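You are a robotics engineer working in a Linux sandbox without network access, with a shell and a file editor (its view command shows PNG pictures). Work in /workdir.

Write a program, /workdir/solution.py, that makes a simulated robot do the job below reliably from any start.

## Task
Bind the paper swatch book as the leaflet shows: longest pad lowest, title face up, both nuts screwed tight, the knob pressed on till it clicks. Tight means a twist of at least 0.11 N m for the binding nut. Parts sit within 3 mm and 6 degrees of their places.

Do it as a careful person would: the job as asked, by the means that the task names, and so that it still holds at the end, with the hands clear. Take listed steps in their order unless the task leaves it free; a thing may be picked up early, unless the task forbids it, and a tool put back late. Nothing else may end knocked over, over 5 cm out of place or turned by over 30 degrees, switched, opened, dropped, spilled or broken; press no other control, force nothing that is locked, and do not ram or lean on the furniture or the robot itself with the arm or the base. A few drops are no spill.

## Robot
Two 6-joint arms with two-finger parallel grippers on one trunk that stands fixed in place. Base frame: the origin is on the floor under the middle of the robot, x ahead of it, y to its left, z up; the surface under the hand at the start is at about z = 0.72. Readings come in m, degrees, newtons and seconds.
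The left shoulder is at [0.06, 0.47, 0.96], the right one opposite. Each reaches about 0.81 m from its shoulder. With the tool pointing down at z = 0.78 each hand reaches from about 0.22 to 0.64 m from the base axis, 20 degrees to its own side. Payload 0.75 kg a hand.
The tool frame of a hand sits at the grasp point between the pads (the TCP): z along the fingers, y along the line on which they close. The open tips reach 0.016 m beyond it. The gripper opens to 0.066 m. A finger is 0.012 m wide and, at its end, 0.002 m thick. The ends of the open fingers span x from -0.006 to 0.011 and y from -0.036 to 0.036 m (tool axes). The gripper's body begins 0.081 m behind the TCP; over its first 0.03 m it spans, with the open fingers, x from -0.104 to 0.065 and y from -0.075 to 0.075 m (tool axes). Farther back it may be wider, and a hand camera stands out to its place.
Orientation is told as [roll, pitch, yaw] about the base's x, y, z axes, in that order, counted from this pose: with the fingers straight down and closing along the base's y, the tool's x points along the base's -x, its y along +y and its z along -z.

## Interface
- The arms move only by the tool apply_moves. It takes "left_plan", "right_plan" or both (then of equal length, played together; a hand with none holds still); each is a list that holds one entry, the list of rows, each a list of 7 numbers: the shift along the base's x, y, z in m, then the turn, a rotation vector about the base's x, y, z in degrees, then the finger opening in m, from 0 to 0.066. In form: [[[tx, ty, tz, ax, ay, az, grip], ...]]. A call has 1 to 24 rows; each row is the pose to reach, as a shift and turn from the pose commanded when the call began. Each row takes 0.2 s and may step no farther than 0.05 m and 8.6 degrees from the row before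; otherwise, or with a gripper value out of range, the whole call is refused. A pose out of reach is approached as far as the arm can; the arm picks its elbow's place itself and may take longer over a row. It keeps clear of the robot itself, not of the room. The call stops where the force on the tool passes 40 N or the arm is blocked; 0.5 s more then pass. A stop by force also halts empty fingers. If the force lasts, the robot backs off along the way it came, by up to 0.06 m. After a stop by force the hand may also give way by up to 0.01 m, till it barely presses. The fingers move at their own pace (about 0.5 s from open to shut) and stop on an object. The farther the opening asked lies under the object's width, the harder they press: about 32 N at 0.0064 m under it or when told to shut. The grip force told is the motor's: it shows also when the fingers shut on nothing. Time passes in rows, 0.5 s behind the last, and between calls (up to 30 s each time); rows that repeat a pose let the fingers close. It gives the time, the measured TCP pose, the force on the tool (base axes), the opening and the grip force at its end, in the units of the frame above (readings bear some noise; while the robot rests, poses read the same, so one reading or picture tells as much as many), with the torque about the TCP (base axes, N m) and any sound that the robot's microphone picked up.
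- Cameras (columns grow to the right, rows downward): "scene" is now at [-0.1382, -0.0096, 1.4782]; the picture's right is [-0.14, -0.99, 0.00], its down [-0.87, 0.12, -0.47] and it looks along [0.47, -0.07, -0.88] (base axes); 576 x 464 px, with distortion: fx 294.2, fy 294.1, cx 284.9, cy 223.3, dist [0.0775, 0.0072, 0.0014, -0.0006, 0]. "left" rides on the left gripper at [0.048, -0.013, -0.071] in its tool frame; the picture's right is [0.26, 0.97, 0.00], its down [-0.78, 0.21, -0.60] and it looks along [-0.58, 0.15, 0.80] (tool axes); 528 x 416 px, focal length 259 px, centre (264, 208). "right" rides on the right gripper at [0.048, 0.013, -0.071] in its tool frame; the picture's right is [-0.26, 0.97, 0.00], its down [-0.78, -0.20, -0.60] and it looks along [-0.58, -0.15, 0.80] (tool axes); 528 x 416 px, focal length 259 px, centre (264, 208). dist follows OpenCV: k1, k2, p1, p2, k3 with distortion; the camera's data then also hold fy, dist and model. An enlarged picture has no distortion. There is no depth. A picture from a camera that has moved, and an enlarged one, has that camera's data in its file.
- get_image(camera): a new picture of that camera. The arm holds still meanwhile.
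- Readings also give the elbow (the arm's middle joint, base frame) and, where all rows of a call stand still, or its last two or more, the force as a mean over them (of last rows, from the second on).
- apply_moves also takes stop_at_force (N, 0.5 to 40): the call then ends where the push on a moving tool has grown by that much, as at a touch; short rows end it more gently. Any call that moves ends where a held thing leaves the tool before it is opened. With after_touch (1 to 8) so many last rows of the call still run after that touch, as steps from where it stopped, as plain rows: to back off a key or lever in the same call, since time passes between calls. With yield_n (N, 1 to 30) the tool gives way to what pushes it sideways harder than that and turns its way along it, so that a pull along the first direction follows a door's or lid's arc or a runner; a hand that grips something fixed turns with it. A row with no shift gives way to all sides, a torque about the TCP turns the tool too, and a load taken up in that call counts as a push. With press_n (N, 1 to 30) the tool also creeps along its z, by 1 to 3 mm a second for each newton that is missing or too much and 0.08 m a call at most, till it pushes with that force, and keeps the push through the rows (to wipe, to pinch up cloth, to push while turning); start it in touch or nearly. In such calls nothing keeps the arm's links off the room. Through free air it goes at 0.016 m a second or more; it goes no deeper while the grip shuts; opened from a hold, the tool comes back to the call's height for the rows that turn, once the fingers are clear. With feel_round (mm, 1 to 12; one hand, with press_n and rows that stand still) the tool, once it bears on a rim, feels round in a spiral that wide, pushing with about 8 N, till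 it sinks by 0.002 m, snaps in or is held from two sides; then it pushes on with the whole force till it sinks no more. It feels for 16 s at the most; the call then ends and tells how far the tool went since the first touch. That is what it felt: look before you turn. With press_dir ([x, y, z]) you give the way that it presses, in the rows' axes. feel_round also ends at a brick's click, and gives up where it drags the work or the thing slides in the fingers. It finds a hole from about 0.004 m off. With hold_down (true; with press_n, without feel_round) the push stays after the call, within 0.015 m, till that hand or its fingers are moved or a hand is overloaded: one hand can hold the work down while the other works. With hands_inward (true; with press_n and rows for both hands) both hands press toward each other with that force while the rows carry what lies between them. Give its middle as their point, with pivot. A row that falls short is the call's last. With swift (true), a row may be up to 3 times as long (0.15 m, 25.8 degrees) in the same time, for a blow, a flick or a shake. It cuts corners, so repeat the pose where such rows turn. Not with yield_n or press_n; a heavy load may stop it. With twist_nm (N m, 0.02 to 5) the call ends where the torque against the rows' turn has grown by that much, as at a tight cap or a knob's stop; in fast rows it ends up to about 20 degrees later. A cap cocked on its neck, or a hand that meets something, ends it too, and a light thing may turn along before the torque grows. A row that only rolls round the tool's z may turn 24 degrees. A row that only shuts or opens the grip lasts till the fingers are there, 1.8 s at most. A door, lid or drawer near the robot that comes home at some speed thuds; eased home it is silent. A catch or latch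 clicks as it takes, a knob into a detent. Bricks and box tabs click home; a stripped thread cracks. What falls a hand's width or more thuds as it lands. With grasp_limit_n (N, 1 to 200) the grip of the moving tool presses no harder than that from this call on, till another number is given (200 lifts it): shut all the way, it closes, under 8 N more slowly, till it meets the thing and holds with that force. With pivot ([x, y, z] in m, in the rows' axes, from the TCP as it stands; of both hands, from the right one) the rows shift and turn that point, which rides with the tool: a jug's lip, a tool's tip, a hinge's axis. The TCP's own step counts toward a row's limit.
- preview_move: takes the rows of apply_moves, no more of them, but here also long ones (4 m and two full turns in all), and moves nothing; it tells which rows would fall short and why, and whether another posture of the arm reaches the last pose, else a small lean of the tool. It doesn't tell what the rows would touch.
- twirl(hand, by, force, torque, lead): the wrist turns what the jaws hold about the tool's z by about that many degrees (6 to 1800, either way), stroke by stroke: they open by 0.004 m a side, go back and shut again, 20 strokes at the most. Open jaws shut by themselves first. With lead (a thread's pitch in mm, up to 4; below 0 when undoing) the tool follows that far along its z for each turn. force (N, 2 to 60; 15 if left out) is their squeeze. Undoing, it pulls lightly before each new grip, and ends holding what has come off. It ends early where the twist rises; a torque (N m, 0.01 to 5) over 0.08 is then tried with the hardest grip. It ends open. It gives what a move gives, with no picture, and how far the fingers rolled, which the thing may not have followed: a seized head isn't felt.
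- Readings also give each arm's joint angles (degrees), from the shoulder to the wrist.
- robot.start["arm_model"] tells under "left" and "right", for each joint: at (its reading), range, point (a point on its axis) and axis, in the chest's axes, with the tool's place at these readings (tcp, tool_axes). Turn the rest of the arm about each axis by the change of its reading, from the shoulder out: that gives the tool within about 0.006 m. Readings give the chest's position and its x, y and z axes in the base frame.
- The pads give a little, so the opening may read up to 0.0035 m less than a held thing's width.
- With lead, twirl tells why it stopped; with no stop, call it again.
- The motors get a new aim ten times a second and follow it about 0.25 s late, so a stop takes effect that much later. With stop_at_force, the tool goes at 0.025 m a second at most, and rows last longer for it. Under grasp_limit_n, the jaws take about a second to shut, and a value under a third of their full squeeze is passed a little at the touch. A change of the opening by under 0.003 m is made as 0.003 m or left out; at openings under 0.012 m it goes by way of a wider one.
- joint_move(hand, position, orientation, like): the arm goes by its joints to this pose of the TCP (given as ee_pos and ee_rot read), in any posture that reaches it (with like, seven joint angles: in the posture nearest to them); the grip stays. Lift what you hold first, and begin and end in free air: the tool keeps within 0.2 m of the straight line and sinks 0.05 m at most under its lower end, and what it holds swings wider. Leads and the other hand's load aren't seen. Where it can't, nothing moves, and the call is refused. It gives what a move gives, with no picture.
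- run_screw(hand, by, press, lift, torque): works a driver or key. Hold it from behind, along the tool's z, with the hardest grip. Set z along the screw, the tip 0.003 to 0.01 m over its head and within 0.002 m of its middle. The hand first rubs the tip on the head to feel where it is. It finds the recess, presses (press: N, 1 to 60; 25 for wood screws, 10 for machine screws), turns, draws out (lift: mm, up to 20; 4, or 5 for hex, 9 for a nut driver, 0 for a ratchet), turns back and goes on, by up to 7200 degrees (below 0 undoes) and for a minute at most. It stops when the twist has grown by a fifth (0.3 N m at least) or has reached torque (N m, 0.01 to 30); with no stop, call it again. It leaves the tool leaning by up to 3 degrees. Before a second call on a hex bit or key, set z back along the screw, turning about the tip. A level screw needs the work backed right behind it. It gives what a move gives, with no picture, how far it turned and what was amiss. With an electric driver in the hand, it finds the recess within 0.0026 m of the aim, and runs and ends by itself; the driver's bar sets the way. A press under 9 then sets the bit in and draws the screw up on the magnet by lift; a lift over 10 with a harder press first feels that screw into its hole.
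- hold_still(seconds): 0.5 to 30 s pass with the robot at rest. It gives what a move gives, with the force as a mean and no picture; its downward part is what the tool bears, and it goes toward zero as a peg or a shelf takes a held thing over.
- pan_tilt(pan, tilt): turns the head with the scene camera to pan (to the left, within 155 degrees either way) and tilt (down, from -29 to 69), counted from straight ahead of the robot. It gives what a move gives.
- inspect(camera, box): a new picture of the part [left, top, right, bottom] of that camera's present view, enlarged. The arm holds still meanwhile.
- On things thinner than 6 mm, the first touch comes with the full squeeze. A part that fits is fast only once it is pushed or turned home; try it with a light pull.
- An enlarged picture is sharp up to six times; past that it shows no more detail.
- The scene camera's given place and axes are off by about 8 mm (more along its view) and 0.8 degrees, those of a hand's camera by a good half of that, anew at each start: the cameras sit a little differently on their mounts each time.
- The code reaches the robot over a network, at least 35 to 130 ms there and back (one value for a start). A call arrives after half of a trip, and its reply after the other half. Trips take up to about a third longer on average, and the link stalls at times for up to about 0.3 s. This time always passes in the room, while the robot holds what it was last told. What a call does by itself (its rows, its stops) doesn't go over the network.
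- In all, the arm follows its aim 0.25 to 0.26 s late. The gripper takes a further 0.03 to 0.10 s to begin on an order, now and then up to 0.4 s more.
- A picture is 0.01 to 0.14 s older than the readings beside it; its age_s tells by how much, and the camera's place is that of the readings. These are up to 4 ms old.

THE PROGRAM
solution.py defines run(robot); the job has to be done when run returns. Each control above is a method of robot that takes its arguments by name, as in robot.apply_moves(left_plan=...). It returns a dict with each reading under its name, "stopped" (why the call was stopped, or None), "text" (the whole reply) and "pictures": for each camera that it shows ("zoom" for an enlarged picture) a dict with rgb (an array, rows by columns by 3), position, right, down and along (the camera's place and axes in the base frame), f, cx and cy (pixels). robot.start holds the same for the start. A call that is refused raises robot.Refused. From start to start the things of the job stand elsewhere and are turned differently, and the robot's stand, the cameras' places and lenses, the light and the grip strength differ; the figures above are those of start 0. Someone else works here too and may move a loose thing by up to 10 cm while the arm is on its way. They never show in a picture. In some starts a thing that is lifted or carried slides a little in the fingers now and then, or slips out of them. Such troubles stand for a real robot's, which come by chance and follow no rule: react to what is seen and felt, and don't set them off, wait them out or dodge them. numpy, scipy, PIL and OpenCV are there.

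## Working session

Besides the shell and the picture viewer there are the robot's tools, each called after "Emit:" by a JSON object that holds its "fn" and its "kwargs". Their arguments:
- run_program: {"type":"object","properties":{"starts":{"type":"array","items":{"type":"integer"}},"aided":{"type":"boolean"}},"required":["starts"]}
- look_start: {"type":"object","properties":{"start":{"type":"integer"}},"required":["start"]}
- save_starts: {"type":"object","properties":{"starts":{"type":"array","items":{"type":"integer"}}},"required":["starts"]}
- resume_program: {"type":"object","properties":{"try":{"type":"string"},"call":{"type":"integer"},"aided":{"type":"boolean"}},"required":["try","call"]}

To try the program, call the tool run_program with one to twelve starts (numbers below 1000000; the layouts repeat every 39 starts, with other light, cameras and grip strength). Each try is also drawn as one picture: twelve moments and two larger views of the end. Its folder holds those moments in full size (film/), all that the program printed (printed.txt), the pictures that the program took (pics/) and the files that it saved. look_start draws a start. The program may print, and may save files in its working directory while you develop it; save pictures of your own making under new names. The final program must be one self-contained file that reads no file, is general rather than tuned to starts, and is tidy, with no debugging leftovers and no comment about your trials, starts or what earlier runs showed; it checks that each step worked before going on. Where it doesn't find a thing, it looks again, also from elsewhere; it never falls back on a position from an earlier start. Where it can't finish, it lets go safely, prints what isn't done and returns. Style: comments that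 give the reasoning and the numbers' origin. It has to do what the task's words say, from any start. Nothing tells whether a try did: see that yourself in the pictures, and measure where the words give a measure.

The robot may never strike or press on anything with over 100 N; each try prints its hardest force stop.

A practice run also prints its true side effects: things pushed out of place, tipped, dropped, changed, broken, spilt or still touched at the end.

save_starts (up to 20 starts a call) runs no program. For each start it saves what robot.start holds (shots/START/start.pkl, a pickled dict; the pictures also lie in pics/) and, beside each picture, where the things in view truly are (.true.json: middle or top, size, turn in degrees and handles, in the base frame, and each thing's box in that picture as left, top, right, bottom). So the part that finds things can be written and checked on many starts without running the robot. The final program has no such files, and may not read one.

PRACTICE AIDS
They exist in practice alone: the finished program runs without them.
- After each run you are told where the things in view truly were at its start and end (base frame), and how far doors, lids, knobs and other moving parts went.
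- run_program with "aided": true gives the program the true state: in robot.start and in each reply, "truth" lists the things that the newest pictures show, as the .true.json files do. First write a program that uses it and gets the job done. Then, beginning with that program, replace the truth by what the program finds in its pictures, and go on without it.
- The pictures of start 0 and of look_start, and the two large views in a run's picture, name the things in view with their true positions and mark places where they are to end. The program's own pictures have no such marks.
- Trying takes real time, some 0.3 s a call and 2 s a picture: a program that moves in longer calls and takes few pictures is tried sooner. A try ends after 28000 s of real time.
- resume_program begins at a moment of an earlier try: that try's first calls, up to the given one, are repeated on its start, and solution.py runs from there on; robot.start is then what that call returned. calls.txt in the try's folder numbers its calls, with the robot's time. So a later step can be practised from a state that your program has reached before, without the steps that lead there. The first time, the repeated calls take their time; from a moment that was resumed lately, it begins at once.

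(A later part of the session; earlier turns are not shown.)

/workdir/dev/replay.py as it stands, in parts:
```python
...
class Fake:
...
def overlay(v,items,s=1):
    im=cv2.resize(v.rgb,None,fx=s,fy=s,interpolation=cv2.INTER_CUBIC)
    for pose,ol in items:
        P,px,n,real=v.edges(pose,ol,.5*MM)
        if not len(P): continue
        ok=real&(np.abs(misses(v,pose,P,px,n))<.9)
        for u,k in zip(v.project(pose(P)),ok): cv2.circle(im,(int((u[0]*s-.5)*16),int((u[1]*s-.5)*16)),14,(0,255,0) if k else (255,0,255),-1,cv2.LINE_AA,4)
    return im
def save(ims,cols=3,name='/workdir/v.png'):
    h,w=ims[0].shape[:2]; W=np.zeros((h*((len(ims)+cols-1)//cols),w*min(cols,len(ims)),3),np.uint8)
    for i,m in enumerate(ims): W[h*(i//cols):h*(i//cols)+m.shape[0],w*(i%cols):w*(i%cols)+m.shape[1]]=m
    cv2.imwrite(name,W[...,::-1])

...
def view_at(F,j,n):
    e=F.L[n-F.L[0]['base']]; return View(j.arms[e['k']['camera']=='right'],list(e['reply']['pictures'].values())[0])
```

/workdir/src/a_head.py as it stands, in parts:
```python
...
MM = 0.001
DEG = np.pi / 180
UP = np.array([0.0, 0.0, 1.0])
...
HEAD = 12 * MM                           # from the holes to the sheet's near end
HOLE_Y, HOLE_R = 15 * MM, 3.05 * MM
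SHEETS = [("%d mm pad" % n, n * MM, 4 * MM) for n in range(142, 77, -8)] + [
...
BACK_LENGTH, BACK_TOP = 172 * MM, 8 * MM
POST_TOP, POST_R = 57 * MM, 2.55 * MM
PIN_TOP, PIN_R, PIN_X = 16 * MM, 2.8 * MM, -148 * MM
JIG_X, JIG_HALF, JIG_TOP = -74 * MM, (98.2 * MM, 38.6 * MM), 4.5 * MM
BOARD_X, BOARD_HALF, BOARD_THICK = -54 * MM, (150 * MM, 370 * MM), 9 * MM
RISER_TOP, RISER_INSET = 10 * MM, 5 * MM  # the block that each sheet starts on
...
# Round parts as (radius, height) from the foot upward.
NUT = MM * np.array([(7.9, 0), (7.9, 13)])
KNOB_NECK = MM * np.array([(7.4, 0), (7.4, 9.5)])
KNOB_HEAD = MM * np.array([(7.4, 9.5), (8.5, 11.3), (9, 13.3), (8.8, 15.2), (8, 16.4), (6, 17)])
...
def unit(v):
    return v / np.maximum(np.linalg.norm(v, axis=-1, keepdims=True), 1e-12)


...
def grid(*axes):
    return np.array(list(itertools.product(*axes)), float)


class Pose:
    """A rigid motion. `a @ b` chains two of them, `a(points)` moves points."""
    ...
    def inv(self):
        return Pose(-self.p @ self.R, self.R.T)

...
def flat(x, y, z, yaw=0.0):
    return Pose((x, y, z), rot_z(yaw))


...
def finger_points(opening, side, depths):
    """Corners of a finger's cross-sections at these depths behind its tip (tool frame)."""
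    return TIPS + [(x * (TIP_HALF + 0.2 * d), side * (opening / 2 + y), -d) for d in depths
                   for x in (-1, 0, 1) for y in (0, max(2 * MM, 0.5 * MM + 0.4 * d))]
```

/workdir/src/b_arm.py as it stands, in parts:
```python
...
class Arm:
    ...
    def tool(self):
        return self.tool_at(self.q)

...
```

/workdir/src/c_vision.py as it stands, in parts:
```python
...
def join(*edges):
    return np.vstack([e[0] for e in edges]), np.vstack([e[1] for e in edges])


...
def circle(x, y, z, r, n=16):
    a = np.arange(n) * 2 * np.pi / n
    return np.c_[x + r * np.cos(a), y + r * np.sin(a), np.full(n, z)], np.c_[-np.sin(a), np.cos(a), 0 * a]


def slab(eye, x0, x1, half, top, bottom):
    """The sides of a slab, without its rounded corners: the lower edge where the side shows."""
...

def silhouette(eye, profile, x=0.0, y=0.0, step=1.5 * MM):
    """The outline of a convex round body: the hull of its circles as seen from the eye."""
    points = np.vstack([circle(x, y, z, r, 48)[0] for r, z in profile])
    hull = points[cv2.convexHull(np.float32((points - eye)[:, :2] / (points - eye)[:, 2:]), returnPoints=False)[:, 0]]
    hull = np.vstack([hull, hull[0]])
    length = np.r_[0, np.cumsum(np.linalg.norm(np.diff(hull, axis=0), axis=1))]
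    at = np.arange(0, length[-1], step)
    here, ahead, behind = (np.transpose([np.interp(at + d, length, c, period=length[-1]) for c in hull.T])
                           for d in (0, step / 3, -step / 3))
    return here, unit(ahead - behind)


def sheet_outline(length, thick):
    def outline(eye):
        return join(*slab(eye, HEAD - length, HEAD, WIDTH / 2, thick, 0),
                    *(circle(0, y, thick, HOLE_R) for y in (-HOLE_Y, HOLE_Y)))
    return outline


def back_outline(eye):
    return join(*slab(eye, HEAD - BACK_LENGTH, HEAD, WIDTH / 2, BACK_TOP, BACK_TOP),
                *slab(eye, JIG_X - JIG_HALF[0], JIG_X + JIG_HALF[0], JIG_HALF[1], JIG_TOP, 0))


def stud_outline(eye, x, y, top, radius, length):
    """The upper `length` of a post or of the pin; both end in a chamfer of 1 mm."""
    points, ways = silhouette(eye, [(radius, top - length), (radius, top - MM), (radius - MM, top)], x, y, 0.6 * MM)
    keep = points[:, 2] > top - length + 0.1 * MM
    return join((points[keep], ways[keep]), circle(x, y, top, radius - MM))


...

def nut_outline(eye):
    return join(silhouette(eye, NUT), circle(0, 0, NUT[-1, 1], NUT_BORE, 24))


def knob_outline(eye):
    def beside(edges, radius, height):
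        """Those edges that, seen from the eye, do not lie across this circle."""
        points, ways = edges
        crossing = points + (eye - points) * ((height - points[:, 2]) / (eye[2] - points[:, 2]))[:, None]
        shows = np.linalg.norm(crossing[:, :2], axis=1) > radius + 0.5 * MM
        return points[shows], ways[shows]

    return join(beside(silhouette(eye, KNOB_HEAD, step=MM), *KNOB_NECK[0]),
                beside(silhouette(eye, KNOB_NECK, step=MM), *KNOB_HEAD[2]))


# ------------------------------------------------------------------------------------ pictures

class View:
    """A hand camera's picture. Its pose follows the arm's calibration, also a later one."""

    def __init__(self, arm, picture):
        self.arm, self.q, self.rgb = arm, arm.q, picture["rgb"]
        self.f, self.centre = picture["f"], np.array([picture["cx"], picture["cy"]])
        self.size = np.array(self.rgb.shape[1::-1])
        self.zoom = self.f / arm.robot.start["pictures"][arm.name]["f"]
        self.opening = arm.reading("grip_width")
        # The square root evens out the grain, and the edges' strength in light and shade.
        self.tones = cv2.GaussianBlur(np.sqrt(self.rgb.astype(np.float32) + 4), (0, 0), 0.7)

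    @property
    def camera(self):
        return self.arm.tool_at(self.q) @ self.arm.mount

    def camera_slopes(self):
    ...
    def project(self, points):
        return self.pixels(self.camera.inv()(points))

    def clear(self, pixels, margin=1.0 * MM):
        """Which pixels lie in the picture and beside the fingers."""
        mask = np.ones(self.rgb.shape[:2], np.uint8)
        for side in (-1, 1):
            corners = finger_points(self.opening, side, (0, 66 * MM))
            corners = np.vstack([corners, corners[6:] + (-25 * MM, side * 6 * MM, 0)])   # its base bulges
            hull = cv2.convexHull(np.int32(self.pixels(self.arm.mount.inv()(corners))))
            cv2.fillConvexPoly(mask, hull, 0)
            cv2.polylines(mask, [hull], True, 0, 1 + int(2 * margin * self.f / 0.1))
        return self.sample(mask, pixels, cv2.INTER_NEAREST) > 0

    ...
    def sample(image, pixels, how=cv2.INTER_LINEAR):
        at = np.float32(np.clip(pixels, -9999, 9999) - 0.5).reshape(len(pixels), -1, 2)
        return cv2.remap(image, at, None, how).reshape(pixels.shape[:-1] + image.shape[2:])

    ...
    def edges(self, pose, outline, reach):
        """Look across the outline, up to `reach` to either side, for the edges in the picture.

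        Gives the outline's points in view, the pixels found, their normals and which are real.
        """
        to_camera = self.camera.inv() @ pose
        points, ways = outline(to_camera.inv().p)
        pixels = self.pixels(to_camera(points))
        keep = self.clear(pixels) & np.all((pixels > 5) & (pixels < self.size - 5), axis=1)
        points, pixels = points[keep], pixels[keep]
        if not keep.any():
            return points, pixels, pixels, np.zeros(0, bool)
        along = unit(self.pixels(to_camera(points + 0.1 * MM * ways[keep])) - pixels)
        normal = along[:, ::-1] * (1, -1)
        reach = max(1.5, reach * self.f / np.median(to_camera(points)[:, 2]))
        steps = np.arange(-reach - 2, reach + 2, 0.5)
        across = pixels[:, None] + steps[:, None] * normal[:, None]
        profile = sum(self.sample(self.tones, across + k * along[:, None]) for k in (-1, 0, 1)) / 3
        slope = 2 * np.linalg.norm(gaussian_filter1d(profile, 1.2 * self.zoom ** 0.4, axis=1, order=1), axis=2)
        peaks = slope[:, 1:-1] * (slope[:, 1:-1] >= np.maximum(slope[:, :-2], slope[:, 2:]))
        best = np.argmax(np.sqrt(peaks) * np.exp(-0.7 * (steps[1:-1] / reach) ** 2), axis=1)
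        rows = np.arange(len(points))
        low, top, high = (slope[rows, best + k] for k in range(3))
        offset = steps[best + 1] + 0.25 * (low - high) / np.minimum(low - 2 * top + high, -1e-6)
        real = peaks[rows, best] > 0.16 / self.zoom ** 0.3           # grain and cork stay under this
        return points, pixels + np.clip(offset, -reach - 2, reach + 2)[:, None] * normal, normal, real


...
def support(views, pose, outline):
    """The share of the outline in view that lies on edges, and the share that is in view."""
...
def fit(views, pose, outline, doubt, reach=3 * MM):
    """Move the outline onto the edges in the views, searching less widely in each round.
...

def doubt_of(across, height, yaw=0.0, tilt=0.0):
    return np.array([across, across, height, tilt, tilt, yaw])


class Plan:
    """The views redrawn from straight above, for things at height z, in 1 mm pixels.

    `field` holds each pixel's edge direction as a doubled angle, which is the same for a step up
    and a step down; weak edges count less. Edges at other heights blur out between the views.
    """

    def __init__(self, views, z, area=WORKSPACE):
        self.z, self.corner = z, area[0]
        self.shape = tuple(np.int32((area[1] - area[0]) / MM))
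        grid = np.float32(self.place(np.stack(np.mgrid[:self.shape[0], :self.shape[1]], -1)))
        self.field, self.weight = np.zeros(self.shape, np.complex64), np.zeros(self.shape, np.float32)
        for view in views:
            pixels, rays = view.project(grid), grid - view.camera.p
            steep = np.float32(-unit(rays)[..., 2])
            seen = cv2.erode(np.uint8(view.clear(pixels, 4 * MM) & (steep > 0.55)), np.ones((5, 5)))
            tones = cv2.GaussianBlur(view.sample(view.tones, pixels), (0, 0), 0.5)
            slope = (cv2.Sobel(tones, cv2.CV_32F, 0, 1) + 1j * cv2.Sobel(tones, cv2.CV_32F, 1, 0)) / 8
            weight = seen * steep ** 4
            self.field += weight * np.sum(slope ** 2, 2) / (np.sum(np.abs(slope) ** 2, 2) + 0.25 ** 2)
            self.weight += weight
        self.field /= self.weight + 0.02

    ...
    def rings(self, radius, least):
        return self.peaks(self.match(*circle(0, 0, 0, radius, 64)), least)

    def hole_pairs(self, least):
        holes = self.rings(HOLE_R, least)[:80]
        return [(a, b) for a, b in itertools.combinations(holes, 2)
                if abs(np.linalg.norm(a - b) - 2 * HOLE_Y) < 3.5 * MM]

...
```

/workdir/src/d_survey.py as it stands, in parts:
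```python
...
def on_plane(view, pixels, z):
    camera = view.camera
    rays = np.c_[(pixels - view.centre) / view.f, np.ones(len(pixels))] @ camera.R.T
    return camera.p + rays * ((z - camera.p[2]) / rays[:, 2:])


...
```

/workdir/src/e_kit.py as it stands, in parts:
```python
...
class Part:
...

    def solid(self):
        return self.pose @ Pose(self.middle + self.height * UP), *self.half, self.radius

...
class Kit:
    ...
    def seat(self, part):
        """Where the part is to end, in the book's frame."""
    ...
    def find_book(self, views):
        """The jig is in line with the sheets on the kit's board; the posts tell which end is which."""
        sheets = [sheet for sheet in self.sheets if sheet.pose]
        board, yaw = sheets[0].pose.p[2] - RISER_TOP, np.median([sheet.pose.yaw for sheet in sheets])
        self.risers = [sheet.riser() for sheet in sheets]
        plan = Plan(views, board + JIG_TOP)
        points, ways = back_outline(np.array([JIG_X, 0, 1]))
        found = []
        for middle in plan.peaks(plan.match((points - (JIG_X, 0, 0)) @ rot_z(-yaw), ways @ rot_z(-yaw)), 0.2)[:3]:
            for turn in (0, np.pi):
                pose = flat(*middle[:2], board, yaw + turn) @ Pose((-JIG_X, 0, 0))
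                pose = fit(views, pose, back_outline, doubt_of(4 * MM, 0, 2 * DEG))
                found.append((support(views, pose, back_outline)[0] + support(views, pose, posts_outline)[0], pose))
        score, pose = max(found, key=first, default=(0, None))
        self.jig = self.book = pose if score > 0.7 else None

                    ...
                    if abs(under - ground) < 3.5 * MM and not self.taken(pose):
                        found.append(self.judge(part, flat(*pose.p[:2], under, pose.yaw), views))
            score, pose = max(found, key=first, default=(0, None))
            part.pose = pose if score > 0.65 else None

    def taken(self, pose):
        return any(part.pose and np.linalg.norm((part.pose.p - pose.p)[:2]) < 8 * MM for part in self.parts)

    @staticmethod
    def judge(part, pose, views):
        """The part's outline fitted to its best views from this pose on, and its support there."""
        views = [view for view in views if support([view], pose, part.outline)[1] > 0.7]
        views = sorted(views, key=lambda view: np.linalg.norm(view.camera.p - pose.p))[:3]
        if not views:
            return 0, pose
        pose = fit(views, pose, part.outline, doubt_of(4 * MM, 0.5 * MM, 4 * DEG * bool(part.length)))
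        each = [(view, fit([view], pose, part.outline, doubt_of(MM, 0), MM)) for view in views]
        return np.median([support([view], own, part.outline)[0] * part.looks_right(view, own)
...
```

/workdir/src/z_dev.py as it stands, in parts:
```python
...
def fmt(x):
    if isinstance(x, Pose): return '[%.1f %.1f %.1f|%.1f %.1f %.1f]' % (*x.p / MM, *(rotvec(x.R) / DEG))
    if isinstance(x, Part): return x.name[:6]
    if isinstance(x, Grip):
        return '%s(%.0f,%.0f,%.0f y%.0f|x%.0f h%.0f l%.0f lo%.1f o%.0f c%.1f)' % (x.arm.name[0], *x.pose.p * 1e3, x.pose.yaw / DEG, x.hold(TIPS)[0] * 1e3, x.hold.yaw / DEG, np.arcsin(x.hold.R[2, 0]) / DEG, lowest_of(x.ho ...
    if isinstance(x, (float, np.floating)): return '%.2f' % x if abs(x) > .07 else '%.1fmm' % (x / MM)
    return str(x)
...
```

```bash
cd /workdir && python3 - <<'E'
import re
p='src/c_vision.py'; s=open(p).read()
old=s[s.index('def silhouette('):s.index('def sheet_outline')]
new='''def silhouette(eye, profile, x=0.0, y=0.0, step=1.5 * MM):
    """The outline of a convex round body: the hull of its circles as seen from the eye."""
    points = np.vstack([circle(x, y, z, r, 48)[0] for r, z in profile])
    seen = np.float32((points - eye)[:, :2] / (points - eye)[:, 2:] * (profile[-1][1] - eye[2]))
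    order = cv2.convexHull(seen, returnPoints=False)[:, 0]
    order = np.r_[order, order[0]]
    length = np.r_[0, np.cumsum(np.linalg.norm(np.diff(seen[order], axis=0), axis=1))]
    at = np.arange(0, length[-1], step)
    here, ahead, behind = (np.transpose([np.interp(at + d, length, c, period=length[-1]) for c in points[order].T])
                           for d in (0, step / 3, -step / 3))
    return here, unit(ahead - behind)


'''
s=s.replace(old,new)
old=s[s.index('def stud_outline('):s.index('def nut_outline')]
new='''def stud_outline(eye, x, y, profile):
    """A post or the pin: its silhouette without the foot, and the rim of its flat tip."""
    points, ways = silhouette(eye, profile, x, y, 0.7 * MM)
    keep = points[:, 2] > profile[0, 1] + 0.1 * MM
    return join((points[keep], ways[keep]), circle(x, y, profile[-1, 1], profile[-1, 0], 20))


def posts_outline(bare, sides=(-1, 1)):
    """The posts, of which the length `bare` shows; lower down than 20 mm they tell nothing more."""
    profile = np.vstack([(POST_R, POST_TOP - min(bare, 20 * MM)), POST_TIP])
    return lambda eye: join(*(stud_outline(eye, 0, side * HOLE_Y, profile) for side in sides))


def pin_outline(eye):
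    return stud_outline(eye, PIN_X, 0, PIN)


'''
s=s.replace(old,new)
s=s.replace('''        self.tones = cv2.GaussianBlur(np.sqrt(self.rgb.astype(np.float32) + 4), (0, 0), 0.7)
''','''        self.tones = cv2.GaussianBlur(np.sqrt(self.rgb.astype(np.float32) + 4), (0, 0), 0.7)
        self.hidden = np.zeros(self.rgb.shape[:2], np.uint8)
        for side in (-1, 1):
            corners = finger_points(self.opening, side, (0, 66 * MM))
            self.hide(arm.tool(np.vstack([corners, corners[6:] + (-25 * MM, side * 6 * MM, 0)])))   # its base bulges
''')
old=s[s.index('    def clear(self'):s.index('    @staticmethod\n    def sample')]
new='''    def hide(self, corners):
        """Leave out what lies behind the body with these corners, and 1 mm round it."""
        hull = cv2.convexHull(np.int32(self.project(corners)))
        cv2.fillConvexPoly(self.hidden, hull, 1)
        cv2.polylines(self.hidden, [hull], True, 1, 1 + int(5 * self.zoom))

    def clear(self, pixels):
        """Which pixels lie well within the picture and are not hidden."""
        inside = np.all((pixels > 5) & (pixels < self.size - 5), axis=-1)
        return inside & (self.sample(self.hidden, pixels, cv2.INTER_NEAREST) == 0)

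'''
s=s.replace(old,new)
s=s.replace("        keep = self.clear(pixels) & np.all((pixels > 5) & (pixels < self.size - 5), axis=1)\n","        keep = self.clear(pixels)\n")
s=s.replace("np.uint8(view.clear(pixels, 4 * MM) & (steep > 0.55)), np.ones((5, 5)))","np.uint8(view.clear(pixels) & (steep > 0.55)), np.ones((9, 9)))")
s=s.replace('''            tones = cv2.GaussianBlur(view.sample(view.tones, pixels), (0, 0), 0.5)
            slope = (cv2.Sobel(tones, cv2.CV_32F, 0, 1) + 1j * cv2.Sobel(tones, cv2.CV_32F, 1, 0)) / 8
            weight = seen * steep ** 4
            self.field += weight * np.sum(slope ** 2, 2) / (np.sum(np.abs(slope) ** 2, 2) + 0.25 ** 2)
''','''            weight = seen * steep ** 4
            self.field += weight * edge_field(view.sample(view.tones, pixels))
''')
s=s.replace('''    `field` holds each pixel's edge direction as a doubled angle, which is the same for a step up
    and a step down; weak edges count less. Edges at other heights blur out between the views.
''','''    `field` is the mean of their edge fields, in which the edges at other heights blur out.
''')
s=s.replace('''class View:''','''def edge_field(tones):
    """Each pixel's edge direction as a doubled angle, the same for a step up and down; weak edges count less."""
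    tones = cv2.GaussianBlur(tones, (0, 0), 0.5)
    slope = (cv2.Sobel(tones, cv2.CV_32F, 0, 1) + 1j * cv2.Sobel(tones, cv2.CV_32F, 1, 0)) / 8
    return np.sum(slope ** 2, 2) / (np.sum(np.abs(slope) ** 2, 2) + 0.25 ** 2)


class View:''')
s=s.replace('''def doubt_of(''','''def scan(view, poses, outline, shifts):
    """Of these poses, each shifted along its own axes by each of `shifts`, the one that lies best on edges."""
    field, found = edge_field(view.tones), []
    field = np.dstack([field.real, field.imag])
    for pose in poses:
        to_camera = view.camera.inv() @ pose
        points, ways = outline(to_camera.inv().p)
        pixels = view.pixels(to_camera(points + shifts[:, None]))
        along = unit(view.pixels(to_camera(points + 0.1 * MM * ways)) - view.pixels(to_camera(points))) @ (1, 1j)
        agreement = (view.sample(field, pixels) @ (1, 1j) * along ** 2).real
        # A hidden point tells nothing either way. Of near equals, the smaller shift is the likelier.
        score = np.where(view.clear(pixels), agreement, 0.4).mean(1) - 0.05 * np.sum(shifts ** 2, 1) / np.max(shifts) ** 2
        found.append((score.max(), pose @ Pose(shifts[score.argmax()])))
    return max(found, key=first)[1]


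def square(reach, step, heights=(0,)):
    across = np.arange(-reach, reach + step / 2, step)
    return grid(across, across, heights)


def doubt_of(''')
open(p,'w').write(s)
p='src/a_head.py'; s=open(p).read()
s=s.replace('''POST_TOP, POST_R = 57 * MM, 2.55 * MM
PIN_TOP, PIN_R, PIN_X = 16 * MM, 2.8 * MM, -148 * MM
''','''POST_TOP, POST_R = 57 * MM, 2.45 * MM
THREAD = 11 * MM                         # of a post; a sheet can catch on the shoulder under it
PIN_TOP, PIN_R, PIN_X = 16 * MM, 2.8 * MM, -148 * MM
''')
s=s.replace('''NUT = MM * np.array''','''POST_TIP = np.array([(POST_R, POST_TOP - 1.3 * MM), (1.7 * MM, POST_TOP)])
PIN = np.array([(PIN_R, BACK_TOP), (PIN_R, PIN_TOP - MM), (1.85 * MM, PIN_TOP)])
NUT = MM * np.array''')
open(p,'w').write(s)
p='src/e_kit.py'; s=open(p).read()
s=s.replace("support(views, pose, posts_outline)[0]","support(views, pose, posts_outline(POST_TOP))[0]")
s=s.replace('''
    def solid(self):''','''        self.corners = self.middle + grid((-reach[0], reach[0]), (-reach[1], reach[1]), (0, height))

    def solid(self):''')
open(p,'w').write(s)
E
cat > dev/t9.py <<'E'
exec(open('/workdir/dev/replay.py').read())
F=Fake('020'); ims=[]
for n in (59,91,103,130,144,199,229,263):
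    j=at(F,n,sn=n+1,which=0); v=view_at(F,j,n); a=v.arm; v.hide((a.tool@a.held)(a.part.corners))
    ol=posts_outline(POST_TOP-j.kit.seat(a.part).p[2]); t0=time.time()
    b=scan(v,[j.kit.jig@flat(0,0,0,y*DEG) for y in(-.7,0,.7)],ol,square(3.5*MM,.25*MM,MM*np.array([-2,0,2])))
    b2=fit([v],b,ol,doubt_of(MM,MM,.5*DEG),.6*MM)
    print(n,fmt(b),fmt(b2),'%.2f %.2f'%support([v],b2,ol),'%.2f'%(time.time()-t0))
    im=overlay(v,[(b2,ol)],4)
    for y in(-1,1):
        u=np.int32(v.project(b2((0,y*HOLE_Y,POST_TOP-.002))))*4; ims.append(im[u[1]-130:u[1]+130,u[0]-130:u[0]+130])
save(ims,6)
E
python3 dev/t9.py
```

```text
59 [465.9 -177.4 731.5|0.0 -0.0 -0.3] [465.7 -177.4 732.1|0.0 -0.0 -0.3] 0.67 1.00 0.10
91 [466.4 -176.4 733.5|0.0 -0.0 -0.3] [466.5 -176.2 732.5|0.0 -0.0 -0.1] 0.58 1.00 0.08
103 [465.4 -177.1 731.5|0.0 -0.0 -0.3] [465.4 -177.2 732.3|0.0 -0.0 -0.3] 0.58 1.00 0.08
130 [467.9 -177.1 733.5|0.0 -0.0 -0.3] [467.9 -177.2 733.7|0.0 -0.0 0.0] 0.65 1.00 0.11
144 [468.9 -177.4 731.5|0.0 -0.0 -1.0] [468.6 -177.3 732.1|0.0 -0.0 -0.6] 0.68 1.00 0.10
199 [465.4 -176.6 731.5|0.0 -0.0 -1.0] [465.3 -176.8 732.0|0.0 -0.0 -0.9] 0.65 0.90 0.09
229 [465.4 -177.4 731.5|0.0 -0.0 0.4] [465.3 -177.3 731.8|0.0 -0.0 0.8] 0.67 1.00 0.08
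263 [464.9 -176.2 731.5|0.0 -0.0 0.4] [465.0 -176.0 731.6|0.0 -0.0 0.5] 0.66 1.00 0.10
```

View /workdir/v.png

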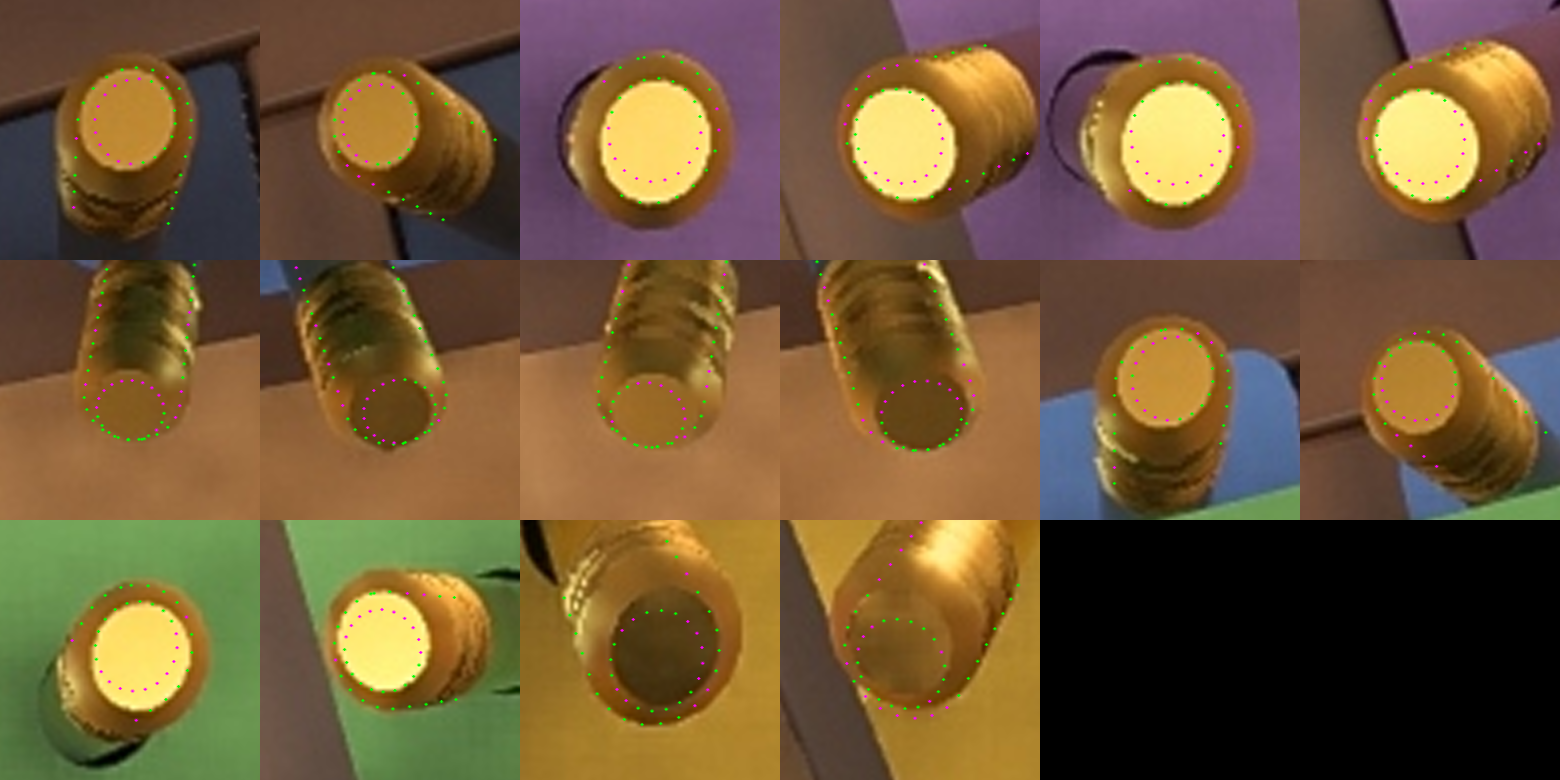

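```bash
cd /workdir && cat > dev/t13.py <<'E'
exec(open('/workdir/dev/replay.py').read())
F=Fake('020')
def radial(v,pose,pts_fn):
    P,px,n,real=v.edges(pose,pts_fn,.5*MM); return P[real],px[real],n[real]
POST_R=2.95*MM; POST_TIP=np.array([(POST_R,POST_TOP-1.5*MM),(2.05*MM,POST_TOP)])
def circfit(v,pose,x,y,z,r):
    P,px,n,real=v.edges(pose,lambda e:circle(x,y,z,r,40),.5*MM)
    w=pose.inv()(on_plane(v,px[real],pose((x,y,z))[2]))[:,:2]
    f=least_squares(lambda c:(np.linalg.norm(w-c[:2]*MM,axis=1)-c[2]*MM)/MM,[x/MM,y/MM,r/MM],loss='soft_l1',f_scale=.03); return f.x-[x/MM,y/MM,0]
for n in (59,91,103,130,144,199,229,263):
    j=at(F,n,sn=n+1,which=0); v=view_at(F,j,n); a=v.arm; hp=a.tool@a.held
    hp=fit([v],hp,a.part.outline,doubt_of(MM,MM,DEG,DEG))
    holes=[circfit(v,hp,0,y*HOLE_Y,a.part.height,3.2*MM) for y in(-1,1)]
    v.hide(hp(a.part.corners))
    ol=posts_outline(POST_TOP-j.kit.seat(a.part).p[2]); t0=time.time()
    b=scan(v,[j.kit.jig@flat(0,0,0,y*DEG) for y in(-.7,0,.7)],ol,square(3.5*MM,.25*MM,MM*np.array([-2,0,2])))
    b2=fit([v],b,ol,doubt_of(MM,MM,.5*DEG),.6*MM)
    print(n,fmt(b2),'%.2f'%support([v],b2,ol)[0],'tips',*[circfit(v,b2,0,y*HOLE_Y,POST_TOP,2.05*MM) for y in(-1,1)],'holes',*holes)
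G=Fake('022'); j=at(G,46); ims=[]
V=[]
for n in (47,48,49,53,54,55,59,60,61):
    j=at(G,n); V.append(view_at(G,j,n))
for vs in (V[:3],V[3:6],V[6:]):
  b=scan(vs[2],[j.kit.jig],posts_outline(1),square(4*MM,.3*MM,MM*np.arange(-3,3.1,.5)))
  for R in(2.8,2.9,3.0):
    for ch in(1.2,1.5,1.8):
        POST_R=R*MM; POST_TIP=np.array([(POST_R,POST_TOP-ch*MM),(2.05*MM,POST_TOP)]); ol=posts_outline(1)
        b2=fit(vs,b,ol,doubt_of(2*MM,2*MM,2*DEG,DEG),1.5*MM); print(R,ch,'%.2f'%support(vs,b2,ol)[0],end=' | ')
  print(fmt(b2))
j=at(G,65); v=view_at(G,j,65)
b=scan(v,[j.kit.jig],pin_outline,square(4*MM,.2*MM)); 
for R in(2.8,2.9,3.0,3.1):
  for r in(1.8,1.9,2,2.1):
    PIN=np.array([(R*MM,BACK_TOP),(R*MM,PIN_TOP-MM),(r*MM,PIN_TOP)]); b2=fit([v],b,pin_outline,doubt_of(2*MM,.01*MM),MM); print(R,r,'%.2f'%support([v],b2,pin_outline)[0],end=' | ')
print(fmt(b2))
E
python3 dev/t13.py
```

```text
59 [466.0 -177.1 731.5|0.0 -0.0 -0.4] 0.98 tips [0.03 0.02 2.01] [-0.03  0.05  2.02] holes [ 0.07 -0.13  3.37] [-0.06 -0.31  3.4 ]
91 [466.2 -176.1 731.7|0.0 -0.0 -0.3] 0.91 tips [-0.   -0.04  2.04] [-0.06  0.04  2.04] holes [0.16 0.1  3.06] [0.05 0.04 3.09]
103 [465.0 -177.1 731.5|0.0 -0.0 -0.3] 0.99 tips [-0.   -0.05  2.03] [-0.03 -0.01  2.04] holes [0.16 0.12 3.06] [-0.03  0.01  3.11]
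130 [468.7 -177.4 731.8|0.0 -0.0 -0.3] 0.89 tips [0.04 0.09 2.12] [ 0.06 -0.04  2.  ] holes [0.21 0.05 3.24] [ 0.28 -0.08  3.36]
144 [468.9 -177.2 731.1|0.0 -0.0 -0.1] 0.90 tips [-0.   -0.04  2.03] [ 0.08 -0.04  2.  ] holes [0.23 0.16 3.37] [ 0.27 -0.15  3.35]
199 [465.5 -176.6 731.2|0.0 -0.0 -0.2] 0.93 tips [-0.05 -0.01  2.02] [0.01 0.06 2.02] holes [-0.08  0.08  3.17] [ 0.03 -0.34  3.4 ]
229 [465.3 -177.4 731.4|0.0 -0.0 -0.8] 0.99 tips [-0.   -0.02  2.04] [-0.03  0.01  2.04] holes [0.08 0.13 3.13] [0.09 0.05 3.12]
263 [465.7 -176.4 732.2|0.0 -0.0 -0.3] 0.91 tips [0.03 0.01 1.97] [-0.05  0.01  2.06] holes [ 0.05 -0.02  3.08] [-0.19  0.23  2.91]
2.8 1.2 0.83 | 2.8 1.5 0.85 | 2.8 1.8 0.83 | 2.9 1.2 0.96 | 2.9 1.5 0.96 | 2.9 1.8 0.96 | 3.0 1.2 0.84 | 3.0 1.5 0.88 | 3.0 1.8 0.92 | [468.2 -177.8 732.2|-0.3 -0.0 -1.1]
2.8 1.2 0.69 | 2.8 1.5 0.72 | 2.8 1.8 0.76 | 2.9 1.2 0.73 | 2.9 1.5 0.77 | 2.9 1.8 0.76 | 3.0 1.2 0.62 | 3.0 1.5 0.62 | 3.0 1.8 0.62 | [468.5 -177.5 732.2|-0.1 0.2 -4.6]
2.8 1.2 0.93 | 2.8 1.5 0.95 | 2.8 1.8 0.94 | 2.9 1.2 0.93 | 2.9 1.5 0.96 | 2.9 1.8 0.97 | 3.0 1.2 0.85 | 3.0 1.5 0.95 | 3.0 1.8 0.97 | [469.9 -179.7 732.1|-0.6 -1.0 -2.3]
2.8 1.8 0.82 | 2.8 1.9 0.86 | 2.8 2 0.86 | 2.8 2.1 0.80 | 2.9 1.8 0.76 | 2.9 1.9 0.76 | 2.9 2 0.78 | 2.9 2.1 0.69 | 3.0 1.8 0.71 | 3.0 1.9 0.73 | 3.0 2 0.51 | 3.0 2.1 0.51 | 3.1 1.8 0.52 | 3.1 1.9 0.37 | 3.1 2 0.37 | 3.1 2.1 0.43 | [468.9 -177.1 731.5|0.0 -0.0 -0.3]
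```

```bash
cd /workdir && python3 - <<'E'
p='src/a_head.py'; s=open(p).read()
s=s.replace("POST_TOP, POST_R = 57 * MM, 2.45 * MM","POST_TOP, POST_R = 57 * MM, 2.92 * MM").replace("THREAD = 11 * MM ","THREAD = 12 * MM ")
s=s.replace("(POST_R, POST_TOP - 1.3 * MM), (1.7 * MM, POST_TOP)","(POST_R, POST_TOP - 1.6 * MM), (2.03 * MM, POST_TOP)").replace("(1.85 * MM, PIN_TOP)","(1.92 * MM, PIN_TOP)")
s=s.replace("HOLE_Y, HOLE_R = 15 * MM, 3.05 * MM","HOLE_Y, HOLE_R = 15 * MM, 3.35 * MM")
open(p,'w').write(s)
p='src/c_vision.py'; s=open(p).read()
old=s[s.index('def sheet_outline'):s.index('def back_outline')]
new='''def beside(eye, edges, centre, radius, side=1):
    """Those edges that, seen from the eye, lie outside a level circle; inside it with `side` -1."""
    points, ways = edges
    crossing = points + (eye - points) * ((centre[2] - points[:, 2]) / (eye[2] - points[:, 2]))[:, None]
    keep = side * (np.linalg.norm(crossing - centre, axis=1) - radius) > 0
    return points[keep], ways[keep]


def sheet_outline(length, thick):
    def outline(eye):
        # A hole's wall has the sheet's colour, so the clear edge is that of what shows through both rims.
        rims = [beside(eye, circle(0, y, z, HOLE_R, 20), (0, y, thick - z), HOLE_R, -1)
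                for y in (-HOLE_Y, HOLE_Y) for z in (0, thick)]
        return join(*slab(eye, HEAD - length, HEAD, WIDTH / 2, thick, 0), *rims)
    return outline


'''
s=s.replace(old,new)
old=s[s.index('def knob_outline'):s.index('# ------------------------------------------------------------------------------------ pictures')]
new='''def knob_outline(eye):
    return join(*(beside(eye, silhouette(eye, own, step=MM), height * UP, radius + 0.5 * MM)
                  for own, (radius, height) in ((KNOB_HEAD, KNOB_NECK[0]), (KNOB_NECK, KNOB_HEAD[2]))))


'''
s=s.replace(old,new)
s=s.replace("holes = self.rings(HOLE_R, least)[:80]","holes = self.rings(0.91 * HOLE_R, least)[:80]                # seen aslant, they look smaller")
open(p,'w').write(s)
E
cat > dev/t14.py <<'E'
exec(open('/workdir/dev/replay.py').read())
F=Fake('020'); ims=[]; D=[]
for n in (59,91,103,130,144,199,229,263):
    j=at(F,n,sn=n+1,which=0); v=view_at(F,j,n); D.append((v,j.arms[1].tool@j.arms[1].held,j.arms[1].part))
for HR,W,H in ((3.2,52,12),(3.3,52,12),(3.4,52,12),(3.5,52,12),(3.35,51.7,12),(3.35,52.3,12),(3.35,52,11.7),(3.35,52,12.3),(3.35,52,12)):
    HOLE_R,WIDTH,HEAD=HR*MM,W*MM,H*MM; S=[]
    for v,hp,part in D:
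        hp=fit([v],hp,part.outline,doubt_of(MM,MM,DEG,DEG),MM); S.append(support([v],hp,part.outline)[0])
        if HR==3.35 and W==52 and H==12: ims.append(overlay(v,[(hp,part.outline)],1))
    print(HR,W,H,np.round(S,2),np.mean(S).round(3))
for n in (48,55,77,87,118,182,195,290,303):
    j=at(F,n); v=view_at(F,j,n); part=[p for p in j.kit.sheets if not p.fitted][0]
    hp=fit([v],part.pose,part.outline,doubt_of(3*MM,MM,DEG),3*MM); print(n,fmt(hp),'%.2f'%support([v],hp,part.outline)[0])
ims.append(overlay(v,[(hp,part.outline)],1))
save(ims,3)
E
python3 dev/t14.py
```

```text
3.2 52 12 [0.66 0.91 0.93 0.86 0.84 0.82 0.78 0.94] 0.844
3.3 52 12 [0.81 1.   0.98 0.93 0.98 0.95 0.93 0.98] 0.947
3.4 52 12 [0.86 0.98 0.98 0.98 0.97 0.97 0.95 0.98] 0.96
3.5 52 12 [0.98 0.98 0.98 0.98 1.   0.98 1.   0.98] 0.987
3.35 51.7 12 [0.85 0.98 0.97 0.95 0.98 0.98 0.95 0.96] 0.954
3.35 52.3 12 [0.82 1.   1.   0.98 1.   0.95 0.93 0.98] 0.958
3.35 52 11.7 [0.78 0.91 0.95 0.93 0.98 0.82 0.97 0.94] 0.911
3.35 52 12.3 [0.81 0.96 0.97 0.93 0.97 0.93 0.93 0.93] 0.929
3.35 52 12 [0.82 1.   0.98 0.95 0.98 0.97 0.95 0.98] 0.954
48 [403.5 45.9 741.8|0.0 -0.0 -0.2] 0.88
55 [402.9 45.2 740.5|0.0 -0.0 -0.3] 0.90
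77 [393.0 -310.9 741.5|-0.0 -0.0 -0.3] 0.85
87 [393.1 -310.5 740.9|0.0 -0.0 -0.2] 0.83
118 [387.0 -486.2 741.8|0.0 0.0 -0.3] 0.93
182 [421.5 43.3 740.0|0.0 -0.0 -0.2] 0.92
195 [421.3 43.5 740.3|0.0 -0.0 -0.3] 0.93
290 [542.0 131.9 741.3|-0.0 -0.0 -0.5] 0.92
303 [399.1 -36.2 738.3|-0.0 0.0 0.7] 0.58
```

View /workdir/v.png

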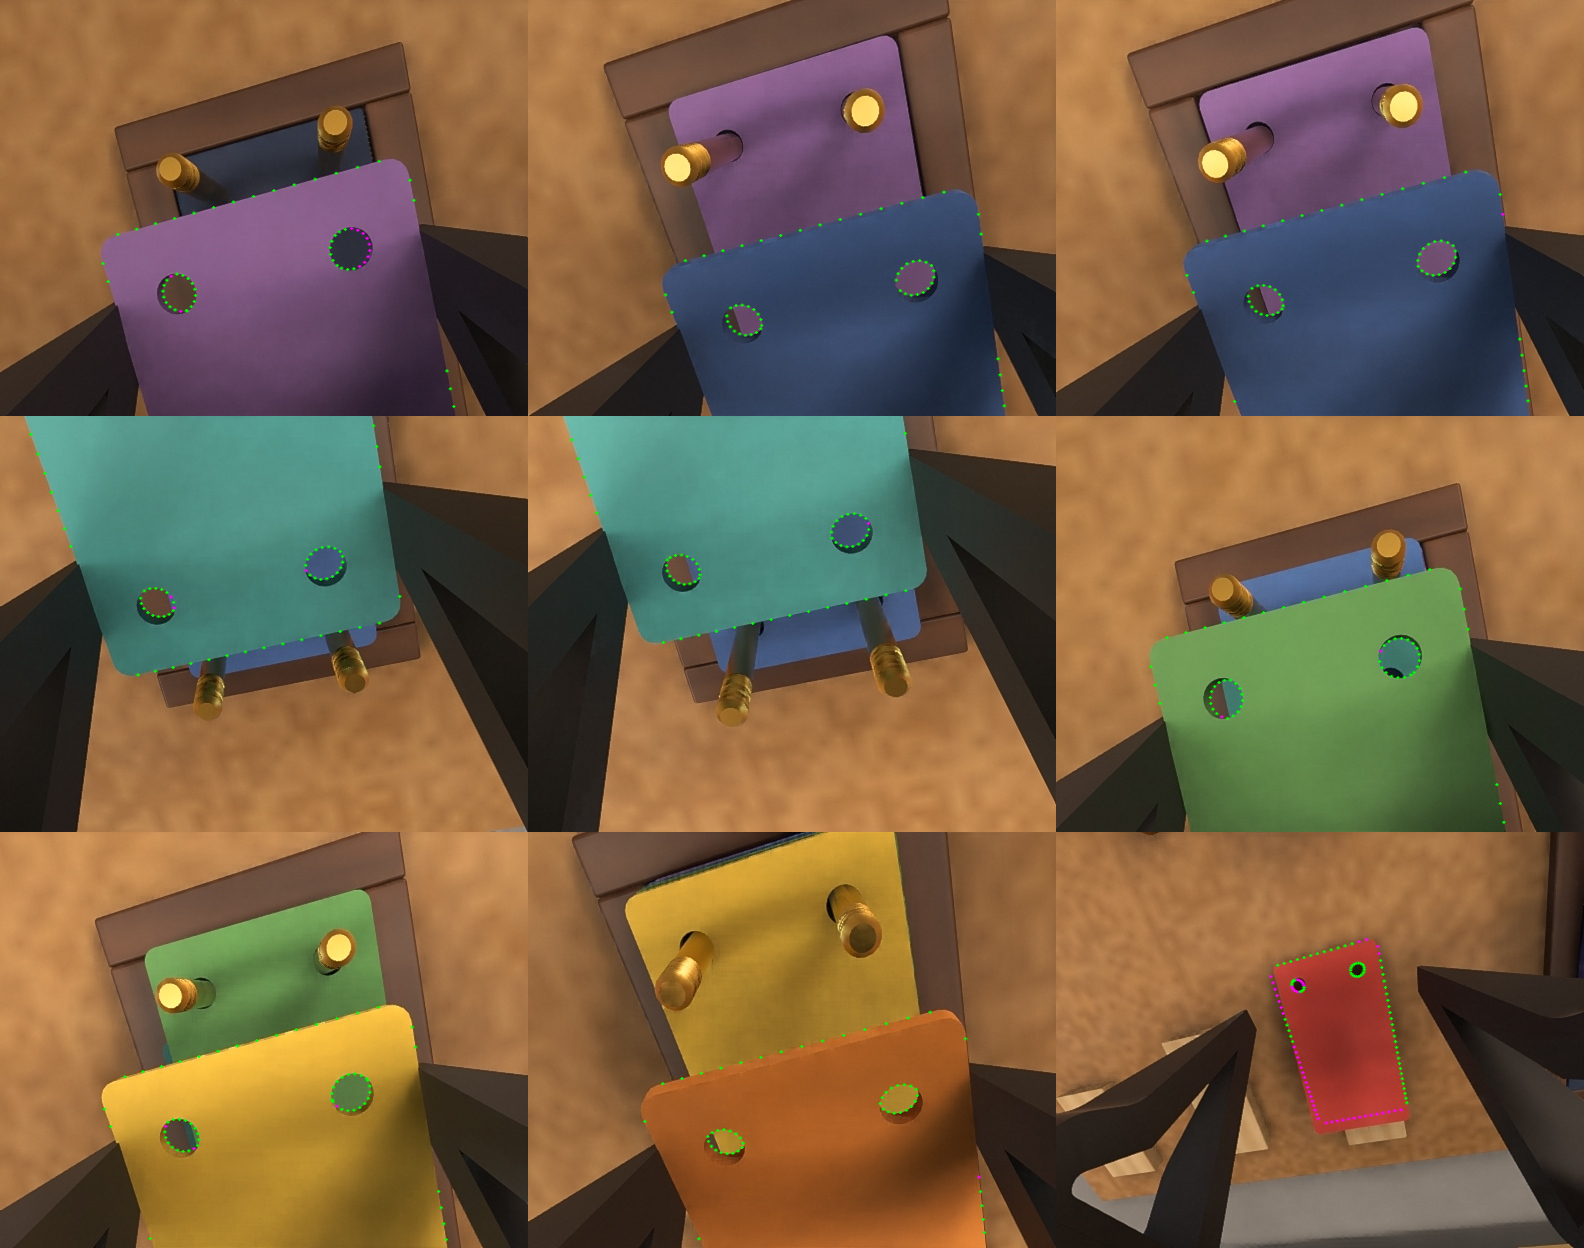

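```bash
cd /workdir && sed -i 's/HOLE_R = 15 \* MM, 3.35 \* MM/HOLE_R = 15 * MM, 3.5 * MM/' src/a_head.py && sed -i 's/0.91 \* HOLE_R/0.87 * HOLE_R/' src/c_vision.py && cat > dev/t15.py <<'E'
exec(open('/workdir/dev/replay.py').read())
F=Fake('020'); ims=[]
for n in (303,294,282,247,244,217):
    j=at(F,n); v=view_at(F,j,n) if F.L[n]['fn']=='get_image' else None
    if v is None: print(n); continue
    z=j.kit.jig.p[2]+RISER_TOP; c=v.camera.p[:2]
    X,Y=np.meshgrid(np.arange(.46,.24,-.0005),c[1]+np.arange(.13,-.13,-.0005),indexing='ij')
    im=v.sample(v.rgb,v.project(np.dstack([X,Y,0*X+z]))).copy()
    for r,s in zip(j.kit.risers,j.kit.sheets):
        P=r[0](grid((-s.length/2,s.length/2),(-.026,.026),[0]))[[0,1,3,2]]
        cv2.polylines(im,[np.int32(np.c_[(c[1]+.13-P[:,1])/.0005,(.46-P[:,0])/.0005])],True,(0,255,0),1)
    ims.append(im[:440,:520])
save(ims,3)
E
python3 dev/t15.py
```

```text
(no output)
```

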